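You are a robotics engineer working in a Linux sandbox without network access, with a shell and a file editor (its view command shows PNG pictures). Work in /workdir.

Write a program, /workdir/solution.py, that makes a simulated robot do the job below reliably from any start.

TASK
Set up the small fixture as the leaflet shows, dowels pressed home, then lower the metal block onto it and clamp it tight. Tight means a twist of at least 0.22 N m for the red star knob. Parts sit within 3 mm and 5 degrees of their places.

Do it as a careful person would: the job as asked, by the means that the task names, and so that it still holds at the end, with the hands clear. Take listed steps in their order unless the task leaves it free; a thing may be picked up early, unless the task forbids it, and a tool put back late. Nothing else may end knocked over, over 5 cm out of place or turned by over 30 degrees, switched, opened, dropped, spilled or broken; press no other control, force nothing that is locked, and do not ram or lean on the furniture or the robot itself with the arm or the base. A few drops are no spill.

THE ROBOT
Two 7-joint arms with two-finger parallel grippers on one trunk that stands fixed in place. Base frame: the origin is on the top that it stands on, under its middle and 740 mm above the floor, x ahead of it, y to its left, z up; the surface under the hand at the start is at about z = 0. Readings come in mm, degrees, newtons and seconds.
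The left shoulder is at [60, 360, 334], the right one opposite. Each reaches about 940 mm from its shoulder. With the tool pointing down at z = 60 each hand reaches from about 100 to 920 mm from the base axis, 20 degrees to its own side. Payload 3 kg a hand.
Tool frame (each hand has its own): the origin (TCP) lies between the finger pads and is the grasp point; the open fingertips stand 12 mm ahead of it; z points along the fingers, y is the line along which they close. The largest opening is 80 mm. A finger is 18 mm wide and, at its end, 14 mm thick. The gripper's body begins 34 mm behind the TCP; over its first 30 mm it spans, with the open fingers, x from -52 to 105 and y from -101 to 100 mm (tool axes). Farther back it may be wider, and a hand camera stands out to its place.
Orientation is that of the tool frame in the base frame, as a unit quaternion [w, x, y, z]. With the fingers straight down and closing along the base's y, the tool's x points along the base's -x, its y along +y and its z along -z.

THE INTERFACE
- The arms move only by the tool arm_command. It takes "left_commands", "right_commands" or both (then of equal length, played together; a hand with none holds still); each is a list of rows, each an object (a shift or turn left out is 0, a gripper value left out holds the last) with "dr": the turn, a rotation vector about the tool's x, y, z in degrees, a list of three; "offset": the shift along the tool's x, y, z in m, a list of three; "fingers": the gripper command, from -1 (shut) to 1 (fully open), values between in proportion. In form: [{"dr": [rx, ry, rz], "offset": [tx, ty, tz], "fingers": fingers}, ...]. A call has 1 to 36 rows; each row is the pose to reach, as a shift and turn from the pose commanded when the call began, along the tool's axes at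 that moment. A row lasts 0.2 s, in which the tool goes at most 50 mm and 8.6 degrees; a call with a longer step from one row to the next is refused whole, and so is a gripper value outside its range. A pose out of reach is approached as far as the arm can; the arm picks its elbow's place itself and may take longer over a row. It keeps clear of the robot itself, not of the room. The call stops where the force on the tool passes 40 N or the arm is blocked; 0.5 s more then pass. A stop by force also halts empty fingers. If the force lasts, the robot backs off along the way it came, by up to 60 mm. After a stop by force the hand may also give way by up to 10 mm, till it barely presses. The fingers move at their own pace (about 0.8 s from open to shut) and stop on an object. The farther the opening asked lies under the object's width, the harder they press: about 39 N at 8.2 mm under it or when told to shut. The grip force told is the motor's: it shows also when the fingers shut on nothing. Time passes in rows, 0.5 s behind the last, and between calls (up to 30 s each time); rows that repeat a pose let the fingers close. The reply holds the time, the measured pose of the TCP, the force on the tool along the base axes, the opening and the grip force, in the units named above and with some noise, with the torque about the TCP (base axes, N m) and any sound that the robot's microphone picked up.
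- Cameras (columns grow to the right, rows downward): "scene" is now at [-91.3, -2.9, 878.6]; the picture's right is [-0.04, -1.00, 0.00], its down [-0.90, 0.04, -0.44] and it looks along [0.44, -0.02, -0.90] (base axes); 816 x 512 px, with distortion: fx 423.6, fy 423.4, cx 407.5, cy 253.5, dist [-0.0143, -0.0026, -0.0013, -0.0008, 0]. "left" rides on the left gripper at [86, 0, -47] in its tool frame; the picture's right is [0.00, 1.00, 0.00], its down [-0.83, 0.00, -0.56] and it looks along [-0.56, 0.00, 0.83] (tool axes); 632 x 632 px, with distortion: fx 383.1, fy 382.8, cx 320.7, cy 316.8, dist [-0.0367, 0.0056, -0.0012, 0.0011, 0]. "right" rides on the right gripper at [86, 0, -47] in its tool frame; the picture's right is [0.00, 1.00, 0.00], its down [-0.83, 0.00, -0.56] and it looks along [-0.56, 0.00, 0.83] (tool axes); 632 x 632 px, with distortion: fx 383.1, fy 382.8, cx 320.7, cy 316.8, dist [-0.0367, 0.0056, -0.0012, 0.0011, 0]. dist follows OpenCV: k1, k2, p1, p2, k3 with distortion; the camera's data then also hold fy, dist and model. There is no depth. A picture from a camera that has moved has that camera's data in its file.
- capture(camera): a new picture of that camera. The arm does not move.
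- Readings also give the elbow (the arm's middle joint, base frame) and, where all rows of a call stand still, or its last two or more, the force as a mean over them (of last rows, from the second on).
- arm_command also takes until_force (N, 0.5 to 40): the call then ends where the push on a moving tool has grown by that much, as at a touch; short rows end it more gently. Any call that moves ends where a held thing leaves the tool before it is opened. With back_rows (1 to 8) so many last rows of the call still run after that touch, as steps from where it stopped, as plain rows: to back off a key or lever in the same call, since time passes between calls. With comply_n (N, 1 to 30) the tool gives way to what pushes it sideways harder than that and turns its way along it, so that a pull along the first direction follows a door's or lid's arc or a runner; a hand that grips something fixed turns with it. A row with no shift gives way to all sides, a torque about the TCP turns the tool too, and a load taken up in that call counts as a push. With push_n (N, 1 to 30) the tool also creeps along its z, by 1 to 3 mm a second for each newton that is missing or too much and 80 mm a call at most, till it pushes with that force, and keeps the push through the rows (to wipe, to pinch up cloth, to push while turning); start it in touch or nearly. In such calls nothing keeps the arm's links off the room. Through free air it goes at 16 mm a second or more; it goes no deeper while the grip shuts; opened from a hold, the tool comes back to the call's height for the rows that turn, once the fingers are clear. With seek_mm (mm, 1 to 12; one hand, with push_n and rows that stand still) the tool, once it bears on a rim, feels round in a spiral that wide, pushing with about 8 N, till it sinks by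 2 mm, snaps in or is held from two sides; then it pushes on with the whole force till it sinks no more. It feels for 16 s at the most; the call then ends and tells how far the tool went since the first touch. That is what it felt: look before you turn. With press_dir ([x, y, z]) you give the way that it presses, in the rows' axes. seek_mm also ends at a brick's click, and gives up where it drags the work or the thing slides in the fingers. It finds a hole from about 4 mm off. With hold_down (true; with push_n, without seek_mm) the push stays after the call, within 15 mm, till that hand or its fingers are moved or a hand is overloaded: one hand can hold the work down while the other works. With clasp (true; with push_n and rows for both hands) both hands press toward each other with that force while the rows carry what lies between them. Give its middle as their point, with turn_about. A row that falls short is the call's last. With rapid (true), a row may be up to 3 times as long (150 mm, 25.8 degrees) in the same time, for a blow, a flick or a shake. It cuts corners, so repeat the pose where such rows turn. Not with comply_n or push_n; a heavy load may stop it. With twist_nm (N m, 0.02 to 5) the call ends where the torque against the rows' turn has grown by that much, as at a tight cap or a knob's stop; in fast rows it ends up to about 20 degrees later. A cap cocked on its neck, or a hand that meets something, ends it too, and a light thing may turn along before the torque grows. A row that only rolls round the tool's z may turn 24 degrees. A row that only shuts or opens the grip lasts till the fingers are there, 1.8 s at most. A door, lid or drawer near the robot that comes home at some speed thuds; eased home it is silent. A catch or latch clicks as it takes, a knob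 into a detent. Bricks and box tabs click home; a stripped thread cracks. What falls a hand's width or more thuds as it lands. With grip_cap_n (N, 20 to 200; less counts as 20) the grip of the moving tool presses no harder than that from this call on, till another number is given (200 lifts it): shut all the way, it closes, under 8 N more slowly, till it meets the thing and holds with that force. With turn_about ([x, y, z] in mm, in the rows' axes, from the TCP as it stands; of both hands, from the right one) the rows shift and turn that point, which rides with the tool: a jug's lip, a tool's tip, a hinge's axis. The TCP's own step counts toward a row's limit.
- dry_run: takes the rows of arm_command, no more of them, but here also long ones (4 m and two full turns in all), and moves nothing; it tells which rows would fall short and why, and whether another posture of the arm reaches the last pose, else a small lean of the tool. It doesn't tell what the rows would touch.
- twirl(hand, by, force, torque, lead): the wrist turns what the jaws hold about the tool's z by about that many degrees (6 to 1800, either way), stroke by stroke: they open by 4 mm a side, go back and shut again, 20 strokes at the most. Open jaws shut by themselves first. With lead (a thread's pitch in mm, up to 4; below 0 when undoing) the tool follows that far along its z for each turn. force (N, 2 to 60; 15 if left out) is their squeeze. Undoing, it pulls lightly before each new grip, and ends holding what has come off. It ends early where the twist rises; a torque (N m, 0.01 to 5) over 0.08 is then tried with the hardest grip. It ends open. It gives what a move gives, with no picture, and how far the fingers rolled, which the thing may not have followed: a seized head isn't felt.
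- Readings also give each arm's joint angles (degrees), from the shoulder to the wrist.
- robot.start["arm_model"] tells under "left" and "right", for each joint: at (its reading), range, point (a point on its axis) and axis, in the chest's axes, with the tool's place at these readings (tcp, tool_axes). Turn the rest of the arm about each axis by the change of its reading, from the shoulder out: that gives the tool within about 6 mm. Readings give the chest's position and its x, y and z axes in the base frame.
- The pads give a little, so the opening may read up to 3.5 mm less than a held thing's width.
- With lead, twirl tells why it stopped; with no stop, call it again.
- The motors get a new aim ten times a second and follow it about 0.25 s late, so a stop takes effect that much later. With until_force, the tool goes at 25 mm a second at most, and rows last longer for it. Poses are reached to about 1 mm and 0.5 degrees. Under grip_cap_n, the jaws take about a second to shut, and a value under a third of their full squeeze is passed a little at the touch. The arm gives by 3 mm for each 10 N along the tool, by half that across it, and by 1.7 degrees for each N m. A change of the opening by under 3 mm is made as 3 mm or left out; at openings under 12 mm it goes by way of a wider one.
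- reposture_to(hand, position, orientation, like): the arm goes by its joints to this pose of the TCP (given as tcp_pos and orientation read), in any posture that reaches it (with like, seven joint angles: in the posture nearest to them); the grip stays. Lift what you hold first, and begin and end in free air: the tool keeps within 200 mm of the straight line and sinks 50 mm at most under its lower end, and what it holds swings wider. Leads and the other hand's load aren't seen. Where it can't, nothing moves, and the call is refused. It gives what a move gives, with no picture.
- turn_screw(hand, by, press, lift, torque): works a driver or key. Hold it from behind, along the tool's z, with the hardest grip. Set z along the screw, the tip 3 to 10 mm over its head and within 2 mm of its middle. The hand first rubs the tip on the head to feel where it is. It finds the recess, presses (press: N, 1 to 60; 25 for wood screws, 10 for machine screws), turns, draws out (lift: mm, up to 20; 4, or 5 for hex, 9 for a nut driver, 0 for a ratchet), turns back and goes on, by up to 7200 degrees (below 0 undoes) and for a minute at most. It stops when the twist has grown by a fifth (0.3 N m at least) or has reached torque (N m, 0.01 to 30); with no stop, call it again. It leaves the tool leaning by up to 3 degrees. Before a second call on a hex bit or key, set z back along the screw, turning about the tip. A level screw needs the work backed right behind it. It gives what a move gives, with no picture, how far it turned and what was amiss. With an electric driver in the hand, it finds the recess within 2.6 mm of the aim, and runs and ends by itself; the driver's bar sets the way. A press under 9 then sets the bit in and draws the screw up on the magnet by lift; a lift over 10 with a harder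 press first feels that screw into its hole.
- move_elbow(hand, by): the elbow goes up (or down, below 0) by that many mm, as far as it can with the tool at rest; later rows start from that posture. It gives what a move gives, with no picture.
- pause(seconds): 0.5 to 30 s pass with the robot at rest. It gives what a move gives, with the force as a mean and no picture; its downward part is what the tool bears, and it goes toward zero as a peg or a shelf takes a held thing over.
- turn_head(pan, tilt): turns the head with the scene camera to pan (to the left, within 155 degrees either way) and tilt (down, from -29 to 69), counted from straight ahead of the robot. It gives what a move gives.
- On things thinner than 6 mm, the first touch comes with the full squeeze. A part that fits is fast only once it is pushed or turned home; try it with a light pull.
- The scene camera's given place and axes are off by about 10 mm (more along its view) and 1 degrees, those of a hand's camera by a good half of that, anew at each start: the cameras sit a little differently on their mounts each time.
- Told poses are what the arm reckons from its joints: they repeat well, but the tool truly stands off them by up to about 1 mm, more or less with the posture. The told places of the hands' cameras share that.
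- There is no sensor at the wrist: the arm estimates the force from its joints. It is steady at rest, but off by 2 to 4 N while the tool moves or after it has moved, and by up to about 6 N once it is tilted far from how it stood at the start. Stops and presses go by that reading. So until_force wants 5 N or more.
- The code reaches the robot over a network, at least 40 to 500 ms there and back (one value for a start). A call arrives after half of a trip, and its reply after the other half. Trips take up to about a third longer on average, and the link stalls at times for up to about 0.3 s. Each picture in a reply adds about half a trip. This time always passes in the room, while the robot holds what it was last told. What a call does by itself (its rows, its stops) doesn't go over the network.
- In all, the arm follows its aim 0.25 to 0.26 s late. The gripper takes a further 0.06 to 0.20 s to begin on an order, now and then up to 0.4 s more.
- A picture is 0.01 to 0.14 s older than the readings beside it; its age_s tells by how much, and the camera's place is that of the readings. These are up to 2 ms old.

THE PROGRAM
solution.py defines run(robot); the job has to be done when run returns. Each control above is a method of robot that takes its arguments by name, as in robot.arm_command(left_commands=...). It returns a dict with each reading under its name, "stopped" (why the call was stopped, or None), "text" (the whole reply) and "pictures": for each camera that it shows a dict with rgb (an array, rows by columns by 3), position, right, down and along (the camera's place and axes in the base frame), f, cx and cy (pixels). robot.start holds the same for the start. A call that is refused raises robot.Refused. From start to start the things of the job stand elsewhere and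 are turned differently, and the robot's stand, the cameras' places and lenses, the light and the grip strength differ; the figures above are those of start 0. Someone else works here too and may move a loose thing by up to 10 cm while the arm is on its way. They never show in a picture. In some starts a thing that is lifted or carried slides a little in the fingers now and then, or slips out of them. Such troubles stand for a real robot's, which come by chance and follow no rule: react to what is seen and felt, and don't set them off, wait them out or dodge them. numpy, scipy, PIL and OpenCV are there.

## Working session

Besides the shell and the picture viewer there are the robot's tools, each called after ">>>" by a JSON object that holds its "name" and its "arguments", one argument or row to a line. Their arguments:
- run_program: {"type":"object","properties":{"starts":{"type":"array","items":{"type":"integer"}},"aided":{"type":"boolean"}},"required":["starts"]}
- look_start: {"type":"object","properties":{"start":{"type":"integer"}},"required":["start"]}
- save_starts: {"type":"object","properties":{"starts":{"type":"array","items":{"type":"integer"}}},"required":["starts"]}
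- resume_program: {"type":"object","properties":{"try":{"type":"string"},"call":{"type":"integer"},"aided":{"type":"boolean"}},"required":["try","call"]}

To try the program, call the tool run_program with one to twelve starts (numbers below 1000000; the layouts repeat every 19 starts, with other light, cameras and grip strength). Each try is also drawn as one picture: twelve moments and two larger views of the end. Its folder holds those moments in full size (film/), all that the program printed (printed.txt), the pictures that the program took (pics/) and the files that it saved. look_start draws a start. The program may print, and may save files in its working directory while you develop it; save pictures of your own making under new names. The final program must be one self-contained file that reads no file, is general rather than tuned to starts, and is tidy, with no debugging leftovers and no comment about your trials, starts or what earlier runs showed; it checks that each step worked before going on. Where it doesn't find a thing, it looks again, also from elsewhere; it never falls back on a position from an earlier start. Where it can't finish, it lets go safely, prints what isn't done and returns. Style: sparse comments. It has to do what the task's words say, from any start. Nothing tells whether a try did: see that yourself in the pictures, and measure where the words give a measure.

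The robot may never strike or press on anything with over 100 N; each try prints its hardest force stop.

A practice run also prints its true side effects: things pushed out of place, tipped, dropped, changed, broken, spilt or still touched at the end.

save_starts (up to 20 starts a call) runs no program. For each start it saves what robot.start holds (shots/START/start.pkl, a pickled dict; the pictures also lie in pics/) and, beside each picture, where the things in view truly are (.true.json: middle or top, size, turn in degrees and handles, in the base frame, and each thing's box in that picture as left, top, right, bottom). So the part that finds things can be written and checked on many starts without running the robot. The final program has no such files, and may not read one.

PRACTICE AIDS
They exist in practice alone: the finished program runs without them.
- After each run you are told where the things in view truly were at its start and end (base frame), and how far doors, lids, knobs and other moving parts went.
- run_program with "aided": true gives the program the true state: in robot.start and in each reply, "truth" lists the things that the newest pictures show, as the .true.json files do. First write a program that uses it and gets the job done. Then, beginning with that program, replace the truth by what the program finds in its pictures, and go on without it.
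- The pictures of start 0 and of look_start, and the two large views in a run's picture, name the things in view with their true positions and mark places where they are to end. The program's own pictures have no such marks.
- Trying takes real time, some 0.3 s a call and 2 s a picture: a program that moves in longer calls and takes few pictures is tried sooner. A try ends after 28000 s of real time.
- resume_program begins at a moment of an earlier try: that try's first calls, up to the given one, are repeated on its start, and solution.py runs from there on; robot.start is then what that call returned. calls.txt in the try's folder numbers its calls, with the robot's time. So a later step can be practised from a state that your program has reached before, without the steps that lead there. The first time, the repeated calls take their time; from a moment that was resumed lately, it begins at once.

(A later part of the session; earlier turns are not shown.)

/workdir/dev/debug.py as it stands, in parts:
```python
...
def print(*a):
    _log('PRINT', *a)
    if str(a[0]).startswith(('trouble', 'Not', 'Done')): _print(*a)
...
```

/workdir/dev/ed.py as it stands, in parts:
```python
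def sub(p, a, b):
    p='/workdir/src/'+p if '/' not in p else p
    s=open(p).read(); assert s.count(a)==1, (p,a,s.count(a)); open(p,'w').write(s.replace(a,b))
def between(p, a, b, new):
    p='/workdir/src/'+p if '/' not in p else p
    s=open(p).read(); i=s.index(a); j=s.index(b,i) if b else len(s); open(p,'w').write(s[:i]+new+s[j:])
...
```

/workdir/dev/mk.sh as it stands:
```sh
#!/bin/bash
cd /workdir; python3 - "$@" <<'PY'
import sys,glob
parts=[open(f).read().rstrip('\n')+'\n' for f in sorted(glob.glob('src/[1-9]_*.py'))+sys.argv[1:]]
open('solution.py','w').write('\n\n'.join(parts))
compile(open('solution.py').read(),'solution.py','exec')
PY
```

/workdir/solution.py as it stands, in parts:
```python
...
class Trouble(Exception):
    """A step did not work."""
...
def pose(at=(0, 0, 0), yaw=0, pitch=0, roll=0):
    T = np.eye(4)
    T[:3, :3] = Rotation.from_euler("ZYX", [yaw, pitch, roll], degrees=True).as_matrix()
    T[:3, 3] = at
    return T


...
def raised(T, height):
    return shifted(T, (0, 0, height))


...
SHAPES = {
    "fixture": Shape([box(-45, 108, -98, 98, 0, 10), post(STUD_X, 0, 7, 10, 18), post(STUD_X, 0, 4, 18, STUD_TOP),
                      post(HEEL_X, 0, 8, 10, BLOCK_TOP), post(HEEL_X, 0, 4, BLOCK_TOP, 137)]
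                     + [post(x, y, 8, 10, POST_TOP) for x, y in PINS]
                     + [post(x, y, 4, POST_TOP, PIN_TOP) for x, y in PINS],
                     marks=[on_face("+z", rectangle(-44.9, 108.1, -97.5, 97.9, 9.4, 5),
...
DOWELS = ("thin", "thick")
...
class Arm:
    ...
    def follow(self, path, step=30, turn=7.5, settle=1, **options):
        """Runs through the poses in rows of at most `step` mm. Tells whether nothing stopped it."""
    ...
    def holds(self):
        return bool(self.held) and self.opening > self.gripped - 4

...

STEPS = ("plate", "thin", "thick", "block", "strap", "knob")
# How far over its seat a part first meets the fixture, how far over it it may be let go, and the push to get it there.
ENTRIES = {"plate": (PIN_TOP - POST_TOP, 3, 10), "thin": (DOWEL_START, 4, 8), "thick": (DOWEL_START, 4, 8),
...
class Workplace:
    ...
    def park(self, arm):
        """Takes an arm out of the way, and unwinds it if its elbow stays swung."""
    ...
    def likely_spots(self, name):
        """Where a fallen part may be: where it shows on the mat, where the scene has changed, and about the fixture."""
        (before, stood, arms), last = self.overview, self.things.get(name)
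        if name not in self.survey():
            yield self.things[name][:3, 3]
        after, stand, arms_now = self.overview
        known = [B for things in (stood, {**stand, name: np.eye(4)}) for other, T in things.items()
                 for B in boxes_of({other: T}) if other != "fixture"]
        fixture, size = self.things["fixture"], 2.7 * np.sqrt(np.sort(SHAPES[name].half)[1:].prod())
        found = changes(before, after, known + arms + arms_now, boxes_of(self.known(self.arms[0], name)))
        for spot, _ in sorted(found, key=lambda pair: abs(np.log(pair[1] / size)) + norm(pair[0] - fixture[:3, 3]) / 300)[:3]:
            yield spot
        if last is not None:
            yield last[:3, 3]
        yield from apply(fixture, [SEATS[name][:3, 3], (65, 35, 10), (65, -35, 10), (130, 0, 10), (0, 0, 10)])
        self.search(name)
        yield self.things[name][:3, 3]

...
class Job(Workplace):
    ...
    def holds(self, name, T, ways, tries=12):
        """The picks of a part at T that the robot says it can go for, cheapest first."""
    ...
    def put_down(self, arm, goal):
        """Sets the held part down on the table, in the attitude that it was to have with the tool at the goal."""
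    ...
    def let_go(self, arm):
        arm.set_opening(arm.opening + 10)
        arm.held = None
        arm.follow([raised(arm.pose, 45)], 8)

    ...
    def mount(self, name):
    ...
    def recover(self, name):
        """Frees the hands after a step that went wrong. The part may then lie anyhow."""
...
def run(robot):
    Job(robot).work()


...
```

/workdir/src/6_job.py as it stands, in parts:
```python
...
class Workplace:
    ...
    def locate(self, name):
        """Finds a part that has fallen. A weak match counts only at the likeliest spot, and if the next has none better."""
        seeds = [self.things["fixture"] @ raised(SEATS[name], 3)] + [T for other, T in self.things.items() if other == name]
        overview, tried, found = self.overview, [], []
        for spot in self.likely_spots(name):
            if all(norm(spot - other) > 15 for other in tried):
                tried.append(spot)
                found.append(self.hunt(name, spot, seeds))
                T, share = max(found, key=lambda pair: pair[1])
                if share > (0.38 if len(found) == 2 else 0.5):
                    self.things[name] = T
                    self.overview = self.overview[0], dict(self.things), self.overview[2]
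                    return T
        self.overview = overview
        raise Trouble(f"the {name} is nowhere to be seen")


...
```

```bash
cd /workdir && sed -n 340,700p src/6_job.py; cat dev/debug.py; cat dev/sum.sh dev/lg.sh dev/ed.py; cat dev/resume.txt
```

```text
        for some, rise in ((itertools.islice(low, 30), 45), (any_height, np.inf)):
            for arm, grasp, width, T, goal in some:
                if self.can_carry(arm, name, grasp, width, T, goal, 25, rise):
                    self.pick(arm, name, T, grasp, width)
                    self.put_down(arm, goal @ grasp)
                    return True
        return False

    def shifts(self, name, ways):
        """Moves that set a part down where it can be taken in one of the ways."""
        holds = list(itertools.islice(self.holds(name, self.things[name], self.rough_ways(name)), 5))
        ways = sorted(ways, key=lambda way: way[0])[:10]
        for spot in self.free_spots(name, self.things[name][:2, 3])[:40:2] if holds else ():
            turned_ways = self.picks(name, [moved(self.things[name], spot, turn) for turn in range(0, 360, 30)], ways)
            for cost, place, *_ in turned_ways[:3]:
                for _, T, arm, grasp, width, _ in holds if cost < ways[0][0] + 3 else ():
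                    for _, goal, *_ in self.picks(name, alike(name, place), [(0, arm, grasp, width, None)])[:1]:
                        yield arm, grasp, width, T, goal

    def turns(self, name):
        """Moves that set a fallen part down on the open mat, as near to its right attitude as one grasp allows."""
        T = self.things[name]
        spots = self.free_spots(name, T[:2, 3])[:24:3]
        for grasp, width, rest in turnings(name, T, near(self.room(self.arms[0], name).points, T[:3, 3], 150)):
            for _, _, arm, *_ in self.holds(name, T, [(0, arm, grasp, width, None) for arm in self.arms]):
                goals = [moved(rest, spot, turn) for spot in spots for turn in range(0, 360, 30)]
                found = self.picks(name, goals, [(0, arm, grasp, width, None)])
                for _, goal, *_ in sorted(found, key=lambda pick: pick[0] + norm(pick[1][:3, 3] - T[:3, 3]) / 100)[:4]:
                    yield arm, grasp, width, T, goal

    def is_seated(self, name, T):
        off = inv(self.things["fixture"] @ SEATS[name]) @ T
        upright = abs(off[2, 2]) if QUARTER_TURNS[name][2] == QUARTER_TURNS[name][3] else off[2, 2]
        return (norm(off[:2, 3]) < 2.5 and -3 < off[2, 3] < (13 if name in ROUND else 2) and upright > np.cos(np.radians(5))
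                and (name in ROUND or angle_between(off[:3, 0], X) < 4))

    def set_right(self, name):
        """Turns a fallen part until it lies on the mat as it should, unless it has fallen into its place."""
        for _ in range(6):
            T = self.locate(name)
            if self.is_seated(name, T):
                self.members[name] = SEATS[name]
                del self.things[name]
            if name in self.members or lies_right(name, T):
                return self.fallen.remove(name)
            helpful, any_turn = itertools.tee(self.turns(name))
            helpful = itertools.takewhile(lambda move: turns_left(name, move[4][2, :3]) < max(1, turns_left(name, T[2, :3])), helpful)
            if not (self.carry_off(name, helpful) or self.carry_off(name, any_turn)):
                self.drag(name)
        raise Trouble(f"the {name} cannot be set right")

    def tows(self, name):
        """Straight tows that take a part through free space to where a hand can grip it, the easiest first."""
        T, room, rough, found = self.things[name], self.room(self.arms[0], name), self.rough_ways(name), []
        for bearing in heading(T) + np.arange(0, 360, 30):
            for length in range(10, 260, 10):
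                way = pose(yaw=bearing)[:3, 0] * length
                if distance(near(room.points, T[:3, 3] + way, 120), boxes_of({name: raised(shifted(T, way), 4)})) < 2:
                    break
                if length % 30 == 10:
                    found += [(length / 60 + pick[0], way) for pick in self.picks(name, alike(name, shifted(T, way)), rough)[:1]]
        for _, way in sorted(found, key=lambda tow: tow[0])[:20]:
            if norm(way) > 20 and any(self.holds(name, shifted(T, way), rough, 2)):
                yield way

    def drag(self, name):
        """Tows a part that no hand can grip into the open, under the shut fingertips."""
        T, half = self.things[name], SHAPES[name].half
        top = apply(T, BODIES[name])[:, 2].max()
        spots = [T[:3, 3] + T[:3, half.argmax()] * half.max() * k for k in (0, 0.3, -0.3, 0.6, -0.6)]
        for way in self.tows(name):
            poses = [tool((*spot[:2], top + tip_depth(pitch)), yaw, pitch) for spot in spots
                     for pitch in (0, 15, 35, 55) for yaw in heading(T) + np.arange(0, 360, 30)]
            options = []
            for arm in self.arms:
                room = self.room(arm, name)
                strain = np.max([room.strain([shifted(P, way * t) for P in poses], 0, swing=True) for t in np.linspace(0, 1, 6)], 0)
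                options += [(cost - (P[:3, 3] - T[:3, 3]) @ way / norm(way) / 20, arm, P)
                            for cost, P in zip(strain, poses) if np.isfinite(cost)]
            for _, arm, P in sorted(options, key=lambda option: option[0])[:8]:
                self.make_way(arm)
                if arm.can_follow(self.room(arm).route(arm.pose, raised(P, 25), 0), [P, shifted(P, way)]):
                    arm.set_opening(0)
                    self.travel(arm, raised(P, 25))
                    arm.follow([raised(P, -4)], 2, until_force=6)
                    arm.follow([arm.pose] * 6 + [shifted(arm.pose, way)], 4, push_n=8, press_dir=(-P[2, :3]).tolist())
                    arm.follow([raised(arm.pose, 40)], 8)
                    self.things[name] = shifted(T, way)
                    return
        raise Trouble(f"the {name} lies where no hand can get at it")

    def pick(self, arm, name, T, grasp, width):
        """Goes down over a part, looking again on the way, and lifts it."""
        others, model = boxes_of(self.known(arm, name)), whole(name) if name in self.fallen else name
        arm.set_opening(width + JAW_SLACK)
        self.travel(arm, raised(T @ grasp, 50))
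        seen, fits = refit(arm.view(), model, T, others)
        if fits < 0.25:
            raise Trouble(f"the {name} is no longer where it was")
        T = seen
        if not (arm.follow([raised(T @ grasp, 22)], 10, until_force=10) and arm.follow([raised(T @ grasp, 5)], 4, until_force=10)
                and arm.follow([T @ grasp], 3, until_force=10)):
            raise Trouble(f"the fingers met something beside the {name}")
        seen, fits = refit(arm.view(), model, T, others, 1.5)
        if fits < 0.15:
            raise Trouble(f"the {name} is not between the fingers")
        arm.set_opening(0)
        if arm.opening < width - 12 or np.abs(arm.opening + 1 - 2 * SHAPES[name].half).min() > 3:
            arm.set_opening(width + JAW_SLACK)
            raise Trouble(f"the {name} was not gripped well")
        arm.held, arm.grip, arm.gripped = name, self.between_pads(inv(arm.pose) @ T, inv(grasp)), arm.opening
        if not arm.follow([raised(arm.pose, 25)], 8, settle=2):
            raise Trouble(f"the {name} was not lifted")

    @staticmethod
    def between_pads(grip, planned):
        """A part's pose in the hand, as the closing jaws leave it."""
        off = untwist(grip @ inv(planned))
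        return twist(off * (1, 0, 1, 0, 1, 0)) @ planned

    def put_down(self, arm, goal):
        """Sets the held part down on the table, in the attitude that it was to have with the tool at the goal."""
        name, place = arm.held, goal @ arm.grip
        self.travel(arm, raised(goal, 25))
        if name in self.fallen and self.find_grip(arm, arm.view()):
            corrected = place @ inv(arm.grip)
            if hand_fits(corrected, arm.opening, []):
                goal = corrected
        arm.follow([raised(goal, 12), raised(goal, -3)], 2, until_force=8)
        if not arm.holds():
            raise Trouble(f"the {name} slipped out")
        self.things[name] = arm.pose @ arm.grip
        self.let_go(arm)

    def let_go(self, arm):
        arm.set_opening(arm.opening + 10)
        arm.held = None
        arm.follow([raised(arm.pose, 45)], 8)

    def find_grip(self, arm, view):
        """Measures how the part sits in the fingers. Tells whether it was seen."""
        name = arm.held
        spread = [1, 1, 1, 0.3, 2, 0.3] if name in ROUND else [4, 1.5, 4, 0.5, 5, 0.5]
        members, part, fits = alone(whole(name) if name in self.fallen else name), None, 0
        for slide in (0, -3, 3, -7, 7):
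            for side, tilt in itertools.product((0, -2.5, 2.5), (0, -5, 5, -10, 10, -16, 16)) if fits < 0.8 else ():
                start = arm.pose @ pose(CAMERA[:3, 1] * slide + (0, side, 0), pitch=tilt) @ arm.grip
                T, share = fit([view], members, start, spread, (), (9, 6, 3, 2, 1.5), arm.pose)
                if share - abs(tilt) / 300 > fits + 0.02:
                    part, fits = T, share - abs(tilt) / 300
        print("watch", round(fits, 2))
        if fits > 0.35:
            arm.grip = inv(arm.pose) @ part
        return fits > 0.35

    def watch(self, arm):
        """Measures, in one picture, how the part sits in the fingers and where the fixture is."""
        view = arm.view()
        if not (arm.holds() and self.find_grip(arm, view)):
            raise Trouble(f"the {arm.held} does not sit in the fingers")
        return self.fixture_in(arm, view, placed(arm.pose, arm.load()))

    def fixture_in(self, arm, view, boxes):
        boxes = boxes + boxes_of(self.known(arm, *self.members))
        fixture, fits = fit([view], self.members, arm.fixture, [2, 2, 1, 0.15, 0.15, 0.5], boxes)
        return fixture if fits > 0.5 else arm.fixture

    def lower(self, arm, seat):
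        """Lowers the held part to its seat. Where it bears on a rim, it looks again, and then feels for the way in."""
        name = arm.held
        entry, slack, force = ENTRIES[name]
        self.travel(arm, raised(arm.fixture @ seat, entry + 25) @ inv(arm.grip))
        for feels in (0, 2, 2):
            goal = self.watch(arm) @ seat @ inv(arm.grip)
            if all(arm.follow([raised(goal, entry + height)], 5, settle=2, until_force=12) for height in (12, 6, 3)):
                for feel in range(feels + 1):
                    if feel:
                        arm.command([{}] * 3, push_n=8, seek_mm=4, press_dir=(-arm.pose[2, :3]).tolist())
                        goal[:2, 3] = arm.pose[:2, 3]
                    arm.follow([raised(goal, -2 * (name not in DOWELS))], 1.5, until_force=force)
                    short = arm.pose[2, 3] - goal[2, 3]
                    print("short", round(short, 1))
                    if arm.holds() and short < slack:
                        return raised(seat, short if name in ROUND else 0)
            if not arm.holds():
                raise Trouble(f"the {name} slipped out")
            arm.follow([raised(arm.pose, goal[2, 3] + entry + 25 - arm.pose[2, 3])], 5, settle=2)
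        raise Trouble(f"the {name} does not go home")

    def measure(self, arm, name, seat):
        """How far a part is off a seat, along the fixture's axes, by the hand's picture. None if it is not there."""
        view = arm.view()
        fixture = self.fixture_in(arm, view, boxes_of({name: arm.fixture @ seat}))
        T, fits = max((fit([view], alone(name), fixture @ raised(seat, lift), [2, 2, 4, 1, 1, 1], boxes_of(self.known(arm, name)))
                       for lift in (0, -3, 3)), key=lambda found: round(found[1], 1))
        T = inv(fixture) @ T
        print("check", name, T[:3, 3] - seat[:3, 3], round(angle_between(T[:3, 2], seat[:3, 2]), 1), round(fits, 2))
        return T[:3, 3] - seat[:3, 3] if fits > 0.4 and angle_between(T[:3, 2], seat[:3, 2]) < 4 else None

    def confirm(self, arm, name, seat, slack=3):
        for again in (False, True):
            if again:
                arm, _ = self.look_at(apply(arm.fixture, seat[:3, 3]), pitches=(15, 0, 30), without=[name])
            off = self.measure(arm, name, seat)
            if off is not None and norm(off[:2]) < 2.5 and abs(off[2]) < slack:
                return
        raise Trouble(f"the {name} is not at its place")

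    def go_over(self, point, opening, name):
        """Sets a hand upright 25 mm over a point of the fixture. Gives the arm and the tool's pose at that point."""
        poses = [tool(apply(self.things["fixture"], point + (0, 0, 25)), yaw) for yaw in range(0, 360, 30)]
        arm = self.go_to_best(poses, opening, 10, without=[name])
        return arm, tool(apply(arm.fixture, point), heading(arm.pose))

    def press(self, name):
        """Presses a dowel home with the shut fingertips, giving way to what pushes them sideways."""
        arm, goal = self.go_over(SEATS[name][:3, 3] + (0, 0, 14 + tip_depth(0)), 0, name)
        arm.follow([raised(goal, 13)], 4, settle=3)
        rest = arm.force
        arm.follow([raised(goal, 5)], 1.5, settle=3)
        for _ in range(16):
            push, short = arm.force - rest, arm.pose[2, 3] - goal[2, 3]
            if arm.stopped or short < -3 or short < 1.5 and push[2] > 24:
                break
            arm.follow([shifted(arm.pose, (*0.13 * push[:2], -6 if push[2] > 34 else -1.2))], 3, settle=3)
        short = arm.pose[2, 3] - goal[2, 3]
        arm.follow([raised(arm.pose, 40)], 8)
        if short < -3:
            self.things[name] = arm.fixture @ self.members.pop(name)
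            raise Trouble(f"the {name} is not in its hole")
        if short > 1.5:
            raise Trouble(f"the {name} is not pressed home")

    def tighten(self):
        """Runs the knob down the stud until it takes the twist."""
        arm, goal = self.go_over(SEATS["knob"][:3, 3] + (0, 0, 15), 58, "knob")
        off = self.measure(arm, "knob", raised(SEATS["knob"], 5))
        if off is None:
            raise Trouble("the knob is not seen on the stud")
        arm.follow([raised(goal, max(off[2], -5) - 6)], 4, until_force=12)
        for _ in range(9):
            arm.read(self.robot.twirl(hand=arm.side, by=720, force=20, torque=TWIST / 2, lead=1.25))
            if arm.stopped and self.takes_twist(arm):
                arm.follow([raised(arm.pose, 45)], 8)
                return self.confirm(arm, "knob", SEATS["knob"])
        raise Trouble("the knob does not get tight")

    def takes_twist(self, arm):
        """Turns the knob on in small steps. Tells whether the twist rose to its mark."""
        rest, twists, start = [], [0, 0, 0], arm.pose
        for _ in range(3):
            arm.read(self.robot.pause(seconds=0.5))
            rest.append(arm.moment[2])
        arm.set_opening(0)
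        while len(twists) < 30 and np.mean(twists[-3:]) < TWIST and not arm.stopped:
            arm.command([{"dr": [0, 0, 2]}] * 4)
            twists.append(arm.moment[2] - np.mean(rest))
        print("twists", np.round(np.array(rest) * 100), np.round(np.array(twists[3:]) * 100))
        arm.set_opening(58)
        arm.follow([start])
        return np.mean(twists[-3:]) >= TWIST

    def mount(self, name):
        if name in self.fallen:
            self.set_right(name)
        if name not in self.members:
            arm, seat = self.bring(name)
            seat = self.lower(arm, seat)
            self.let_go(arm)
            self.confirm(arm, name, seat, 7 if name in ROUND else 3)
            self.members[name] = SEATS[name]
            del self.things[name]
        if name in DOWELS:
            self.press(name)
        elif name == "knob":
            self.tighten()

    def recover(self, name):
        """Frees the hands after a step that went wrong. The part may then lie anyhow."""
        if name not in self.members:
            self.fallen.add(name)
        for arm in self.arms:
            arm.read(self.robot.pause(seconds=0.5))
            if not arm.holds():
                arm.held = None
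            if arm.pose[2, 3] < 250:
                arm.follow([raised(arm.pose, 30 if arm.held else 60)], 8)
            if arm.held:
                self.put_down(arm, self.things[arm.held] @ inv(arm.grip))

    def prepare(self):
        """Finds the fixture with the head's camera, and then exactly with each hand's."""
        for arm in self.arms:
            arm.follow([raised(arm.pose, arm.home[2, 3] - arm.pose[2, 3])])
        self.survey()
        for pan, tilt in ((0, 62), (0, 52), (12, 66), (-12, 66)):
            if not {"fixture", "leaflet"} <= self.things.keys():
                self.robot.turn_head(pan=pan, tilt=tilt)
                self.survey()
        if "fixture" not in self.things:
            raise Trouble("the fixture is nowhere to be seen")
        for arm in self.arms:
            self.calibrate(arm)

    def work(self):
        self.prepare()
        for name in STEPS:
            for attempt in range(10):
                try:
                    if attempt:
                        self.recover(name)
                    self.mount(name)
                    break
                except Trouble as trouble:
                    print("trouble:", trouble)
            else:
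                return
        self.survey()
        print("Done")


def run(robot):
    Job(robot).work()
import pickle, time, functools
np.set_printoptions(suppress=True, precision=1, linewidth=200)
NAMES = {'pallet plate': 'plate', 'metal block': 'block', 'clamp strap': 'strap', 'thin dowel': 'thin', 'thick dowel': 'thick',
         'red star knob': 'knob', 'leaflet': 'leaflet', 'dowel holder': 'holder'}
DBG = dict(n=0, depth=0, job=None, stack=[], calls=0, clock=0)
_LOG = open('log.txt', 'w'); _print = print
def _log(*a): _print(' ' * DBG['depth'], *a, file=_LOG, flush=True)
def print(*a):
    _log('PRINT', *a)
    if str(a[0]).startswith(('trouble', 'Not', 'Done')): _print(*a)
def _short(x):
    if isinstance(x, Arm): return x.side
    if isinstance(x, np.ndarray) and x.shape == (4, 4): return f'<{x[:3, 3]} y{heading(x):.1f}>'
    if isinstance(x, np.ndarray) and x.shape == (3,): return str(x)
    if isinstance(x, tuple): return '(' + ', '.join(_short(y) for y in x) + ')'
    return str(x)[:40] if isinstance(x, (str, int, float, bool, type(None), np.floating)) else type(x).__name__
class _Robot:
    def __init__(s, r): s.r = r; s.start = r.start; s.Refused = r.Refused
    def __getattr__(s, k):
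        f = getattr(s.r, k)
        def g(**kw):
            DBG['calls'] += 1
            try: r = f(**kw)
            except s.Refused as e: _log('REFUSED', k, e); raise
            DBG['clock'] = r.get('clock', DBG['clock'])
            if k == 'dry_run':
                if 'fall short' in r['text']: _log('dry_run:', r['text'][:200].replace('\n', ' '))
            elif k == 'capture':
                DBG['n'] += 1; cam = kw['camera']; job = DBG['job']; arm = next((a for a in job.arms if a.side == cam), None)
                tag = [t for t in DBG['stack'] if t not in ('look_at',)][-1:]
                d = dict(pic=r['pictures'][cam], truth=r.get('truth'), things=dict(job.things), members=dict(job.members), shift=job.scene_shift)
                if arm: d.update(mount=arm.mount, tool=arm.pose, opening=arm.opening, fixture=arm.fixture, held=arm.held, grip=arm.grip)
                pickle.dump(d, open(f"{DBG['n']:03d}_{cam[0]}_{''.join(tag)}.pkl", 'wb'))
                t = [(t['centre'], t['yaw'], t['tilt']) for t in r.get('truth') or [] if NAMES.get(t['name']) == DBG.get('part')]
                _log(f"pic {DBG['n']:03d} {cam} #{DBG['calls']}", *t)
            else:
                h = kw.get('hand') or ('left' if 'left_commands' in kw else 'right')
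                extra = [l for l in r['text'].split('\n') if not l.startswith(('left_', 'right_', 'chest', 'head', 'clock', 'left joints', 'right joints', 'stops so far', 'hardest press'))]
                _log(f"#{DBG['calls']} t{DBG['clock']:.0f} {k[:6]} {h[0]}", np.array(r[h + '_tcp_pos']), 'f', np.array(r[h + '_contact_force']), 'o', r[h + '_gripper_width'], 'q', np.round(r[h + '_joint angles']).astype(int),
                     {a: b for a, b in kw.items() if not a.endswith('commands') and a not in ('hand', 'position', 'orientation', 'like')} or '', ' | '.join(extra)[:330].replace('; the commanded pose now lies on the row\'s line, as far along as the tool got', '').replace('the force on the tool changed by as much as was asked', 'TOUCH'))
            return r
        return g
def _trace(cls, names):
    for n in names.split():
        if not hasattr(cls, n): continue
        def wrap_(f, n=n):
            def g(self, *a, **k):
                if n == 'mount':
                    DBG['part'] = a[0]
                    state = dict(things=self.things, members=self.members, scene_shift=self.scene_shift, arms=[(x.mount, x.fixture) for x in self.arms], start={k: v for k, v in self.robot.start.items() if k != 'pictures'})
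                    pickle.dump(state, open(f"state_{a[0]}_{DBG['calls']}.st", 'wb'))
                _log('>', n, *map(_short, a[:3])); DBG['depth'] += 1; DBG['stack'].append(n)
                try:
                    r = f(self, *a, **k)
                    if r is not None and n not in ('look_at', 'go_to_best'): _log('=', r if n == 'survey' else _short(r))
                    if n == 'calibrate': _log(untwist(a[0].fixture), untwist(a[0].mount))
                    if n == 'inspect': _log(_short(self.things[a[0]]))
                    if n in ('pick', 'watch'): _log('grip', a[0].grip[:3, 3], a[0].grip[:3, 2] * 100)
                    return r
                finally: DBG['depth'] -= 1; DBG['stack'].pop()
            return g
        setattr(cls, n, wrap_(getattr(cls, n)))
_trace(Job, 'survey search calibrate inspect bring carry_off drag pick put_down let_go watch lower press mount recover tighten confirm locate hunt turn_over set_right')
_fit = fit
def fit(view, members, T, *a, **k):
    U, q = _fit(view, members, T, *a, **k)
    if DBG['stack'] and (DBG['stack'][-1] in ('pick',) or DBG['stack'][-1] == 'watch' and 'fixture' in members):
        _log('fit', '+'.join(members), U[:3, 3] - T[:3, 3], untwist(inv(T) @ U)[3:], 'q %.2f' % q, 'at', U[:3, 3])
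    return U, q
_best = Hunt.best
def _best2(self, seeds, leaning):
    T, q = _best(self, seeds, leaning); _log('PRINT best', leaning, _short(T), T is not None and T[2, :3] * 100, 'q %.2f' % q); return T, q
Hunt.best = _best2
_init = Job.__init__
def _init2(self, robot):
    DBG['job'] = self; _init(self, _Robot(robot))
Job.__init__ = _init2

_work = Job.work
def _work2(self):
    if self.robot.start['clock'] < 1: return _work(self)
    path = open('/workdir/dev/resume.txt').read().strip()
    st = pickle.load(open(path, 'rb'))
    self.things, self.members, self.scene_shift = st['things'], st['members'], st['scene_shift']
    for a, (m, f) in zip(self.arms, st['arms']): a.mount, a.fixture = m, f
    self.prepare = self.survey
    first = path.split('state_')[1].split('_')[0]
    global STEPS
    STEPS = STEPS[STEPS.index(first):]
    _work(self)
Job.work = _work2
#!/bin/bash
# summary of a run's log
for d in "$@"; do echo "== $d"; grep -nE "PRINT|> (mount|carry_off|hunt|drag|search|recover|pick)|heard|stopped|REFUSED|darkness" $d/log.txt | grep -v "'until_force': 7} stopped" | sed -E 's/ +/ /g; s/PRINT //' | cut -c1-${W:-170}; done
#!/bin/bash
# lg.sh run from to : compact log
sed -n "${2:-1},${3:-\$}p" /workdir/runs/$1/log.txt | sed -E 's/(row [0-9]+), [0-9, ]*, ([0-9]+) \(/\1-\2 (/; s/; short by.*//; s/hand would fall short//; s/ +/ /g; s/; the commanded pose is now the measured one//; s/, .press_dir.: [^]]*\]//; s/arm_co //' | grep -vE "> survey" | uniq -c | sed -E 's/^ +1 //; s/^ +//' | cut -c1-${W:-150}
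def sub(p, a, b):
    p='/workdir/src/'+p if '/' not in p else p
    s=open(p).read(); assert s.count(a)==1, (p,a,s.count(a)); open(p,'w').write(s.replace(a,b))
def between(p, a, b, new):
    p='/workdir/src/'+p if '/' not in p else p
    s=open(p).read(); i=s.index(a); j=s.index(b,i) if b else len(s); open(p,'w').write(s[:i]+new+s[j:])
G,C,S,A,P,J='1_geometry.py 2_camera.py 3_search.py 4_arm.py 5_plan.py 6_job.py'.split()
/workdir/runs/015_start1/state_strap_232.st
```

```bash
cd /workdir && cp -r src dev/src_024 && PYTHONPATH=dev python3 - <<'E'
from ed import *
sub(J, '''        """Finds a part that has fallen. A weak match counts only at the likeliest spot, and if the next has none better."""''',
 '''        """Finds a part that has fallen. A dowel mirrors the mat, so a weak match counts if the next spot has none better."""''')
sub(J, "if share > (0.38 if len(found) == 2 else 0.5):", "if share > (0.38 if len(found) == 2 and name in DOWELS else 0.5):")
sub(J, '''        fixture, size = self.things["fixture"], 2.7 * np.sqrt(np.sort(SHAPES[name].half)[1:].prod())
''', '''        fixture, size = self.things["fixture"], 2.7 * np.sqrt(np.sort(SHAPES[name].half)[1:].prod())
        if last is not None and last[2, 3] > 45:
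            yield last[:3, 3]
''')
between(J, "    def work(self):", "def run(robot):", '''    def persist(self, step, remedy, tries):
        """Repeats a step until it works, with a remedy after each failure."""
        for attempt in range(tries):
            try:
                if attempt:
                    remedy()
                return step()
            except (Trouble, self.robot.Refused) as trouble:
                print("Trouble:", trouble)
        raise Trouble("giving up")

    def stand_down(self):
        """Sets down what a hand still holds, and takes both hands clear."""
        for arm in self.arms:
            if arm.holds():
                with contextlib.suppress(Trouble, self.robot.Refused):
                    self.put_down(arm, self.things[arm.held] @ inv(arm.grip))
            with contextlib.suppress(Trouble, self.robot.Refused):
                if arm.held:
                    arm.follow([raised(arm.pose, 10 - arm.pose[2, 3])], 4, until_force=8)
                    self.let_go(arm)
                self.park(arm)

    def work(self):
        to_do = list(STEPS)
        with contextlib.suppress(Trouble):
            self.persist(self.prepare, self.things.clear, 3)
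            for name in STEPS:
                self.persist(lambda: self.mount(name), lambda: self.recover(name), 10)
                to_do.remove(name)
        self.stand_down()
        print("Not done: " + ", ".join(LABELS[name] for name in to_do) if to_do else "Done: the block is clamped.")


''')
sub(J, '''STEPS = ("plate", "thin", "thick", "block", "strap", "knob")
''', '''STEPS = {"plate": "laying the plate on its pins", "thin": "pressing the thin dowel home", "thick": "pressing the thick dowel home",
         "block": "lowering the block", "strap": "laying the strap on", "knob": "tightening the knob"}
''')
sub(J, "LABELS[name]", "STEPS[name]")
sub('dev/debug.py', "STEPS = STEPS[STEPS.index(first):]", "STEPS = {k: STEPS[k] for k in list(STEPS)[list(STEPS).index(first):]}")
sub('dev/debug.py', "('trouble', 'Not', 'Done')", "('Trouble', 'Not', 'Done')")
E
dev/mk.sh dev/debug.py && wc -l solution.py
```

```text
1832 solution.py
```

>>> {"name": "run_program", "arguments": {
  "starts": [2,13,14,15,17,18],
  "aided": true
}}

```text
start 2: the program ran to its end; ended at 3759 s after 2048 calls; force stops 0; side effects: none; picture: runs/024_start2/film.png
truly, at the start (base frame, mm): pallet plate middle [245.0, 259.0, 9.0], turned 41.0 degrees; metal block middle [147.0, -57.0, 29.0], turned 180.0 degrees; clamp strap middle [179.0, -253.0, 6.0], turned 63.0 degrees; thin dowel middle [301.0, 420.0, 6.0], turned 106.0 degrees; thick dowel middle [168.0, 54.0, 8.0], turned -172.0 degrees; red star knob middle [405.0, -249.0, 12.0], turned 110.0 degrees; leaflet middle [623.0, -6.0, 133.0], turned -88.0 degrees; dowel holder middle [415.0, 270.0, 8.0], turned -90.0 degrees
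truly, at the end (base frame, mm): pallet plate middle [284.0, -398.0, 79.0], turned 180.0 degrees; metal block middle [147.0, -57.0, 29.0], turned 180.0 degrees; clamp strap middle [179.0, -253.0, 6.0], turned 63.0 degrees; thin dowel middle [301.0, 420.0, 6.0], turned 106.0 degrees; thick dowel middle [168.0, 54.0, 8.0], turned -172.0 degrees; red star knob middle [405.0, -249.0, 12.0], turned 110.0 degrees
Trouble: the left arm was stopped on its way: stopped in row 21 (left hand): the held thing left the tool; the commanded pose is now the measured one
Trouble: the plate cannot be set right
Trouble: the plate cannot be set right
Trouble: the plate cannot be set right
Trouble: the plate cannot be set right
Trouble: the plate cannot be set right
Trouble: the plate cannot be set right
Trouble: the plate cannot be set right
Trouble: the plate cannot be set right
Trouble: the plate cannot be set right
Not done: laying the plate on its pins, pressing the thin dowel home, pressing the thick dowel home, lowering the block, laying the strap on, tightening the knob

start 13: the program ran to its end; ended at 1542 s after 663 calls; force stops 1, the hardest at 40 N; side effects: none; picture: runs/024_start13/film.png
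truly, at the start (base frame, mm): pallet plate middle [160.0, 114.0, 9.0], turned 64.0 degrees; metal block middle [452.0, -390.0, 29.0], turned -89.0 degrees; clamp strap middle [289.0, -302.0, 6.0], turned 9.0 degrees; thin dowel middle [359.0, 199.0, 6.0], turned 75.0 degrees; thick dowel middle [374.0, -55.0, 8.0], turned 22.0 degrees; leaflet middle [524.0, -100.0, 133.0], turned -90.0 degrees; dowel holder middle [315.0, 120.0, 8.0], turned -90.0 degrees
truly, at the end (base frame, mm): pallet plate middle [225.0, -100.0, 59.0], turned -90.0 degrees; metal block middle [225.0, -99.0, 97.0], turned -90.0 degrees; clamp strap middle [280.0, -100.0, 132.0], turned -90.0 degrees; red star knob middle [287.0, -100.0, 150.0], turned -12.0 degrees
Trouble: the thick was not lifted
Trouble: the left arm finds no way
Trouble: the right arm was stopped on its way: stopped in row 15 (right hand): the held thing left the tool; the commanded pose is now the measured one
Done: the block is clamped.

start 14: the program ran to its end; ended at 1307 s after 562 calls; force stops 0; side effects: none; picture: runs/024_start14/film.png
truly, at the start (base frame, mm): pallet plate middle [173.0, 216.0, 9.0], turned 151.0 degrees; metal block middle [382.0, -243.0, 29.0], turned 126.0 degrees; clamp strap middle [198.0, -56.0, 6.0], turned 142.0 degrees; thin dowel middle [437.0, 64.0, 6.0], turned 162.0 degrees; thick dowel middle [238.0, 67.0, 8.0], turned -176.0 degrees; red star knob middle [189.0, -286.0, 12.0], turned 168.0 degrees; leaflet middle [581.0, -57.0, 133.0], turned -92.0 degrees; dowel holder middle [415.0, 170.0, 8.0], turned -90.0 degrees
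truly, at the end (base frame, mm): pallet plate middle [325.0, -50.0, 59.0], turned -90.0 degrees; metal block middle [325.0, -50.0, 97.0], turned -90.0 degrees; clamp strap middle [380.0, -50.0, 132.0], turned -90.0 degrees; red star knob middle [387.0, -50.0, 150.0], turned -73.0 degrees
Trouble: the thick is no longer where it was
Trouble: the left arm was stopped on its way: stopped in row 4 (left hand): the held thing left the tool; the commanded pose is now the measured one
Trouble: the fingers met something beside the knob
Done: the block is clamped.

start 15: the program ran to its end; ended at 256 s after 336 calls; force stops 0; side effects: none; picture: runs/024_start15/film.png
truly, at the start (base frame, mm): pallet plate middle [294.0, 336.0, 9.0], turned -85.0 degrees; metal block middle [180.0, -50.0, 29.0], turned 62.0 degrees; clamp strap middle [263.0, -259.0, 6.0], turned 111.0 degrees; thin dowel middle [396.0, 384.0, 6.0], turned 58.0 degrees; thick dowel middle [226.0, 80.0, 8.0], turned -90.0 degrees; red star knob middle [433.0, -175.0, 12.0], turned -29.0 degrees; leaflet middle [597.0, 53.0, 133.0], turned -90.0 degrees; dowel holder middle [415.0, 270.0, 8.0], turned -90.0 degrees
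truly, at the end (base frame, mm): pallet plate middle [325.0, 50.0, 59.0], turned -90.0 degrees; metal block middle [180.0, -50.0, 29.0], turned 62.0 degrees; clamp strap middle [263.0, -259.0, 6.0], turned 111.0 degrees; thin dowel middle [325.0, 82.0, 75.0], turned 76.0 degrees; thick dowel middle [226.0, 80.0, 8.0], turned -90.0 degrees; red star knob middle [433.0, -175.0, 12.0], turned -29.0 degrees; leaflet middle [597.0, 53.0, 133.0], turned -90.0 degrees; dowel holder middle [415.0, 270.0, 8.0], turned -90.0 degrees
Trouble: the left arm finds no way
Trouble: the left arm finds no way
Trouble: the left arm finds no way
Trouble: the left arm finds no way
Trouble: the left arm finds no way
Trouble: the left arm finds no way
Trouble: the left arm finds no way
Trouble: the left arm finds no way
Trouble: the left arm finds no way
Trouble: the left arm finds no way
Not done: pressing the thin dowel home, pressing the thick dowel home, lowering the block, laying the strap on, tightening the knob

start 17: the program ran to its end; ended at 277 s after 336 calls; force stops 0; side effects: none; picture: runs/024_start17/film.png
truly, at the start (base frame, mm): pallet plate middle [178.0, 44.0, 9.0], turned -101.0 degrees; metal block middle [207.0, -205.0, 29.0], turned 65.0 degrees; clamp strap middle [275.0, -396.0, 6.0], turned 41.0 degrees; thin dowel middle [495.0, 132.0, 6.0], turned 82.0 degrees; thick dowel middle [556.0, 199.0, 8.0], turned 32.0 degrees; red star knob middle [473.0, -155.0, 12.0], turned 91.0 degrees; leaflet middle [623.0, -94.0, 133.0], turned -92.0 degrees; dowel holder middle [415.0, 170.0, 8.0], turned -90.0 degrees
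truly, at the end (base frame, mm): pallet plate middle [325.0, -50.0, 59.0], turned -90.0 degrees; metal block middle [207.0, -205.0, 29.0], turned 65.0 degrees; clamp strap middle [275.0, -396.0, 6.0], turned 41.0 degrees; thin dowel middle [325.0, -17.0, 77.0], turned 76.0 degrees; thick dowel middle [556.0, 199.0, 8.0], turned 32.0 degrees; red star knob middle [473.0, -155.0, 12.0], turned 91.0 degrees; dowel holder middle [415.0, 170.0, 8.0], turned -90.0 degrees; leaflet middle [623.0, -94.0, 133.0], turned -92.0 degrees
Trouble: the left arm finds no way
Trouble: the left arm finds no way
Trouble: the left arm finds no way
Trouble: the left arm finds no way
Trouble: the left arm finds no way
Trouble: the left arm finds no way
Trouble: the left arm finds no way
Trouble: the left arm finds no way
Trouble: the left arm finds no way
Trouble: the left arm finds no way
Not done: pressing the thin dowel home, pressing the thick dowel home, lowering the block, laying the strap on, tightening the knob

start 18: the program ran to its end; ended at 994 s after 431 calls; force stops 0; side effects: none; picture: runs/024_start18/film.png
truly, at the start (base frame, mm): pallet plate middle [254.0, 244.0, 9.0], turned 136.0 degrees; metal block middle [301.0, -301.0, 29.0], turned -138.0 degrees; clamp strap middle [337.0, -166.0, 6.0], turned -147.0 degrees; thin dowel middle [187.0, 65.0, 6.0], turned 0.0 degrees; thick dowel middle [377.0, 187.0, 8.0], turned 28.0 degrees; red star knob middle [257.0, -102.0, 12.0], turned -45.0 degrees; leaflet middle [580.0, 190.0, 133.0], turned -98.0 degrees; dowel holder middle [415.0, 270.0, 8.0], turned -90.0 degrees
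truly, at the end (base frame, mm): pallet plate middle [325.0, 50.0, 59.0], turned -90.0 degrees; metal block middle [325.0, 50.0, 97.0], turned -90.0 degrees; clamp strap middle [380.0, 50.0, 132.0], turned -90.0 degrees; red star knob middle [387.0, 50.0, 150.0], turned -86.0 degrees
Trouble: the thick was not lifted
Done: the block is clamped.
```

```bash
cd /workdir; n=$(grep -n "Trouble" runs/024_start15/log.txt | head -1 | cut -d: -f1); W=230 dev/lg.sh 024_start15 $((n-45)) $((n+25))
```

```text
= <[324.8 50.6 0.3] y0.0>
grip [ 1.5 0.2 15.2] [-71. -0.1 -70.5]
#101 t164 l [327.7 92.4 106.9] f [ 0.8 -1. 0.2] o 10.1 q [ -27 38 37 142 -122 -27 23] {'until_force': 12} 
#102 t166 l [327.4 93.1 99.7] f [-0.7 -0.7 1.7] o 10.1 q [ -27 39 36 142 -122 -26 23] {'until_force': 12} 
#103 t167 l [327.6 93.3 97.7] f [-1.2 -1.2 2.3] o 10.1 q [ -26 40 36 141 -122 -26 23] {'until_force': 12} 
#104 t169 l [327.5 92.7 93.4] f [ 0.7 -0.5 2.3] o 10.1 q [ -27 41 37 142 -121 -25 21] {'until_force': 8} stopped in row 6 (left hand): TOUCH
PRINT short 6.7
#105 t171 l [327.7 92.4 119.2] f [-0.5 -2.4 0. ] o 10.1 q [ -26 35 37 143 -121 -29 25] 
> watch left
pic 021 left #106 ([325.0, 84.0, 107.0], 75.0, 170)
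PRINT watch 0.92
fit fixture+plate [ 0.1 0.4 -0.1] [ 0.2 0.1 -0.3] q 0.80 at [325. 50.5 0. ]
= <[325. 50.5 0. ] y0.2>
grip [ 2.8 0.3 14.1] [-73.2 -0. -68.1]
#107 t173 l [327.1 91.2 105.7] f [ 0. -0.3 1.4] o 10.1 q [ -28 40 37 142 -120 -27 21] {'until_force': 12} 
#108 t174 l [327. 91.2 100.1] f [ 1.5 -0.5 2.7] o 10.1 q [ -28 41 37 142 -120 -26 19] {'until_force': 12} 
#109 t176 l [327. 91.3 97.2] f [1.1 0. 4. ] o 10.1 q [ -28 42 37 142 -120 -26 19] {'until_force': 12} 
#110 t178 l [327.4 91.5 87.4] f [-0.4 0.4 5.2] o 10.1 q [ -28 44 36 142 -120 -24 18] {'until_force': 8} 
PRINT short 1.1
= <[ 0. 33. 75.6] y-105.0>
> let_go left
#111 t179 l [327.4 91.4 87.3] f [-0.4 -0.3 1.8] o 20.2 q [ -28 44 36 142 -120 -25 18] 
#112 t181 l [326.6 91.4 130.8] f [-0.1 -0.2 -1.4] o 20.2 q [ -29 35 40 143 -122 -29 27] 
> confirm left thin <[ 0. 33. 75.6] y-105.0>
pic 022 left #113 ([325.0, 82.0, 75.0], 76.0, 176)
PRINT check thin [-0.2 -1.3 -0.8] 0.4 0.71
> press thin
#114 t183 move_e l [326.6 91.3 130.7] f [-0.6 -0.3 -0.6] o 20.2 q [ -25 33 36 144 -118 -32 22] {'by': 400} left hand out of reach, approached as far as the arm can: row 1
dry_run: left : row 9-23 (row 9: joint 5, 6 at its end (1 is at the shoulder)
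dry_run: left : row 5-28 (row 5: joint 5, 6 at its end (1 is at the shoulder)
dry_run: left : row 4-26 (row 4: joint 5, 6 at its end (1 is at the shoulder)
dry_run: left : row 7-25 (row 7: joint 5, 6 at its end (1 is at the shoulder)
dry_run: left : row 16-31 (row 16: joint 5, 6 at its end (1 is at the shoulder)
dry_run: left : row 6-32 (row 6: joint 6, 7 at its end (1 is at the shoulder)
dry_run: left : row 9-26 (row 9: joint 5, 6 at its end (1 is at the shoulder)
#122 t189 l [325.8 91.4 249.9] f [-0.3 -0.3 -0.5] o 20.2 q [ -58 38 84 136 -164 -33 86] {'until_force': 15} left hand out of reach, approached as far as the arm can: row 5 (row 5: joint 5, 6 at its end (1 is at the shoulder)
#123 t190 move_e l [325.8 91.4 249.8] f [-0.1 -0.5 -0.6] o 20.2 q [ -58 38 84 136 -164 -33 86] {'by': 400} left hand out of reach, approached as far as the arm can: row 1
dry_run: left : row 2-21 (row 2: joint 5, 6 at its end (1 is at the shoulder)
dry_run: left : row 2-27 (row 2: joint 5, 6 at its end (1 is at the shoulder)
dry_run: left : row 2-24 (row 2: joint 5, 6 at its end (1 is at the shoulder)
dry_run: left : row 2-29 (row 2: joint 5, 6 at its end (1 is at the shoulder)
dry_run: left : row 2-24 (row 2: joint 5, 6 at its end (1 is at the shoulder)
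dry_run: left : row 12-30 (row 12: joint 5, 6 at its end (1 is at the shoulder)
dry_run: left : row 5-32 (row 5: joint 3, 7 at its end (1 is at the shoulder)
dry_run: left : row 2-24 (row 2: joint 5, 6 at its end (1 is at the shoulder)
PRINT Trouble: the left arm finds no way
> recover thin
#132 t192 pause r [ 428.6 -617.4 400.4] f [-1.7 0.7 -0.1] o 79.9 q [-40 -20 4 129 2 70 -37] {'seconds': 0.5} 
#133 t193 l [324.4 89.6 255.7] f [-0.7 -0.2 0.7] o 20.2 q [ -59 38 86 137 -163 -33 85] left hand out of reach, approached as far as the arm can: row 2 (row 2: joint 5, 6 at its end (1 is at the shoulder)
#134 t194 pause r [ 428.6 -617.4 400.4] f [-1.8 1.1 -0.1] o 79.9 q [-40 -20 4 129 2 70 -37] {'seconds': 0.5} 
> mount thin
> press thin
#135 t196 move_e l [324.4 89.6 255.6] f [-0.7 -0.1 0.7] o 20.2 q [ -59 38 86 137 -163 -33 85] {'by': 400} left hand out of reach, approached as far as the arm can: row 1
dry_run: left : row 2-21 (row 2: joint 5, 6 at its end (1 is at the shoulder)
dry_run: left : row 2-27 (row 2: joint 5, 6 at its end (1 is at the shoulder)
dry_run: left : row 2-24 (row 2: joint 5, 6 at its end (1 is at the shoulder)
dry_run: left : row 2-29 (row 2: joint 5, 6 at its end (1 is at the shoulder)
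dry_run: left : row 2-24 (row 2: joint 5, 6 at its end (1 is at the shoulder)
dry_run: left : row 11-30 (row 11: joint 5, 6 at its end (1 is at the shoulder)
dry_run: left : row 5-32 (row 5: joint 3, 7 at its end (1 is at the shoulder)
dry_run: left : row 2-24 (row 2: joint 5, 6 at its end (1 is at the shoulder)
#144 t197 l [324.8 89.8 259.9] f [-0.7 0.1 0.6] o 20.2 q [ -60 37 87 137 -163 -33 85] {'until_force': 15} left hand out of reach, approached as far as the arm can: row 1 (row 1: joint 5, 6 at its end (1 is at the shoulder)
#145 t198 move_e l [324.7 89.7 259.9] f [-0.7 0. 0.6] o 20.2 q [ -60 37 87 137 -163 -33 85] {'by': 400} left hand out of reach, approached as far as the arm can: row 1
dry_run: left : row 2-21 (row 2: joint 5, 6 at its end (1 is at the shoulder)
dry_run: left : row 2-26 (row 2: joint 5, 6 at its end (1 is at the shoulder)
dry_run: left : row 2-24 (row 2: joint 5, 6 at its end (1 is at the shoulder)
dry_run: left : row 2-29 (row 2: joint 5, 6 at its end (1 is at the shoulder)
dry_run: left : row 2-24 (row 2: joint 5, 6 at its end (1 is at the shoulder)
dry_run: left : row 11-30 (row 11: joint 5, 6 at its end (1 is at the shoulder)
dry_run: left : row 5-32 (row 5: joint 3, 7 at its end (1 is at the shoulder)
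dry_run: left : row 2-24 (row 2: joint 5, 6 at its end (1 is at the shoulder)
```

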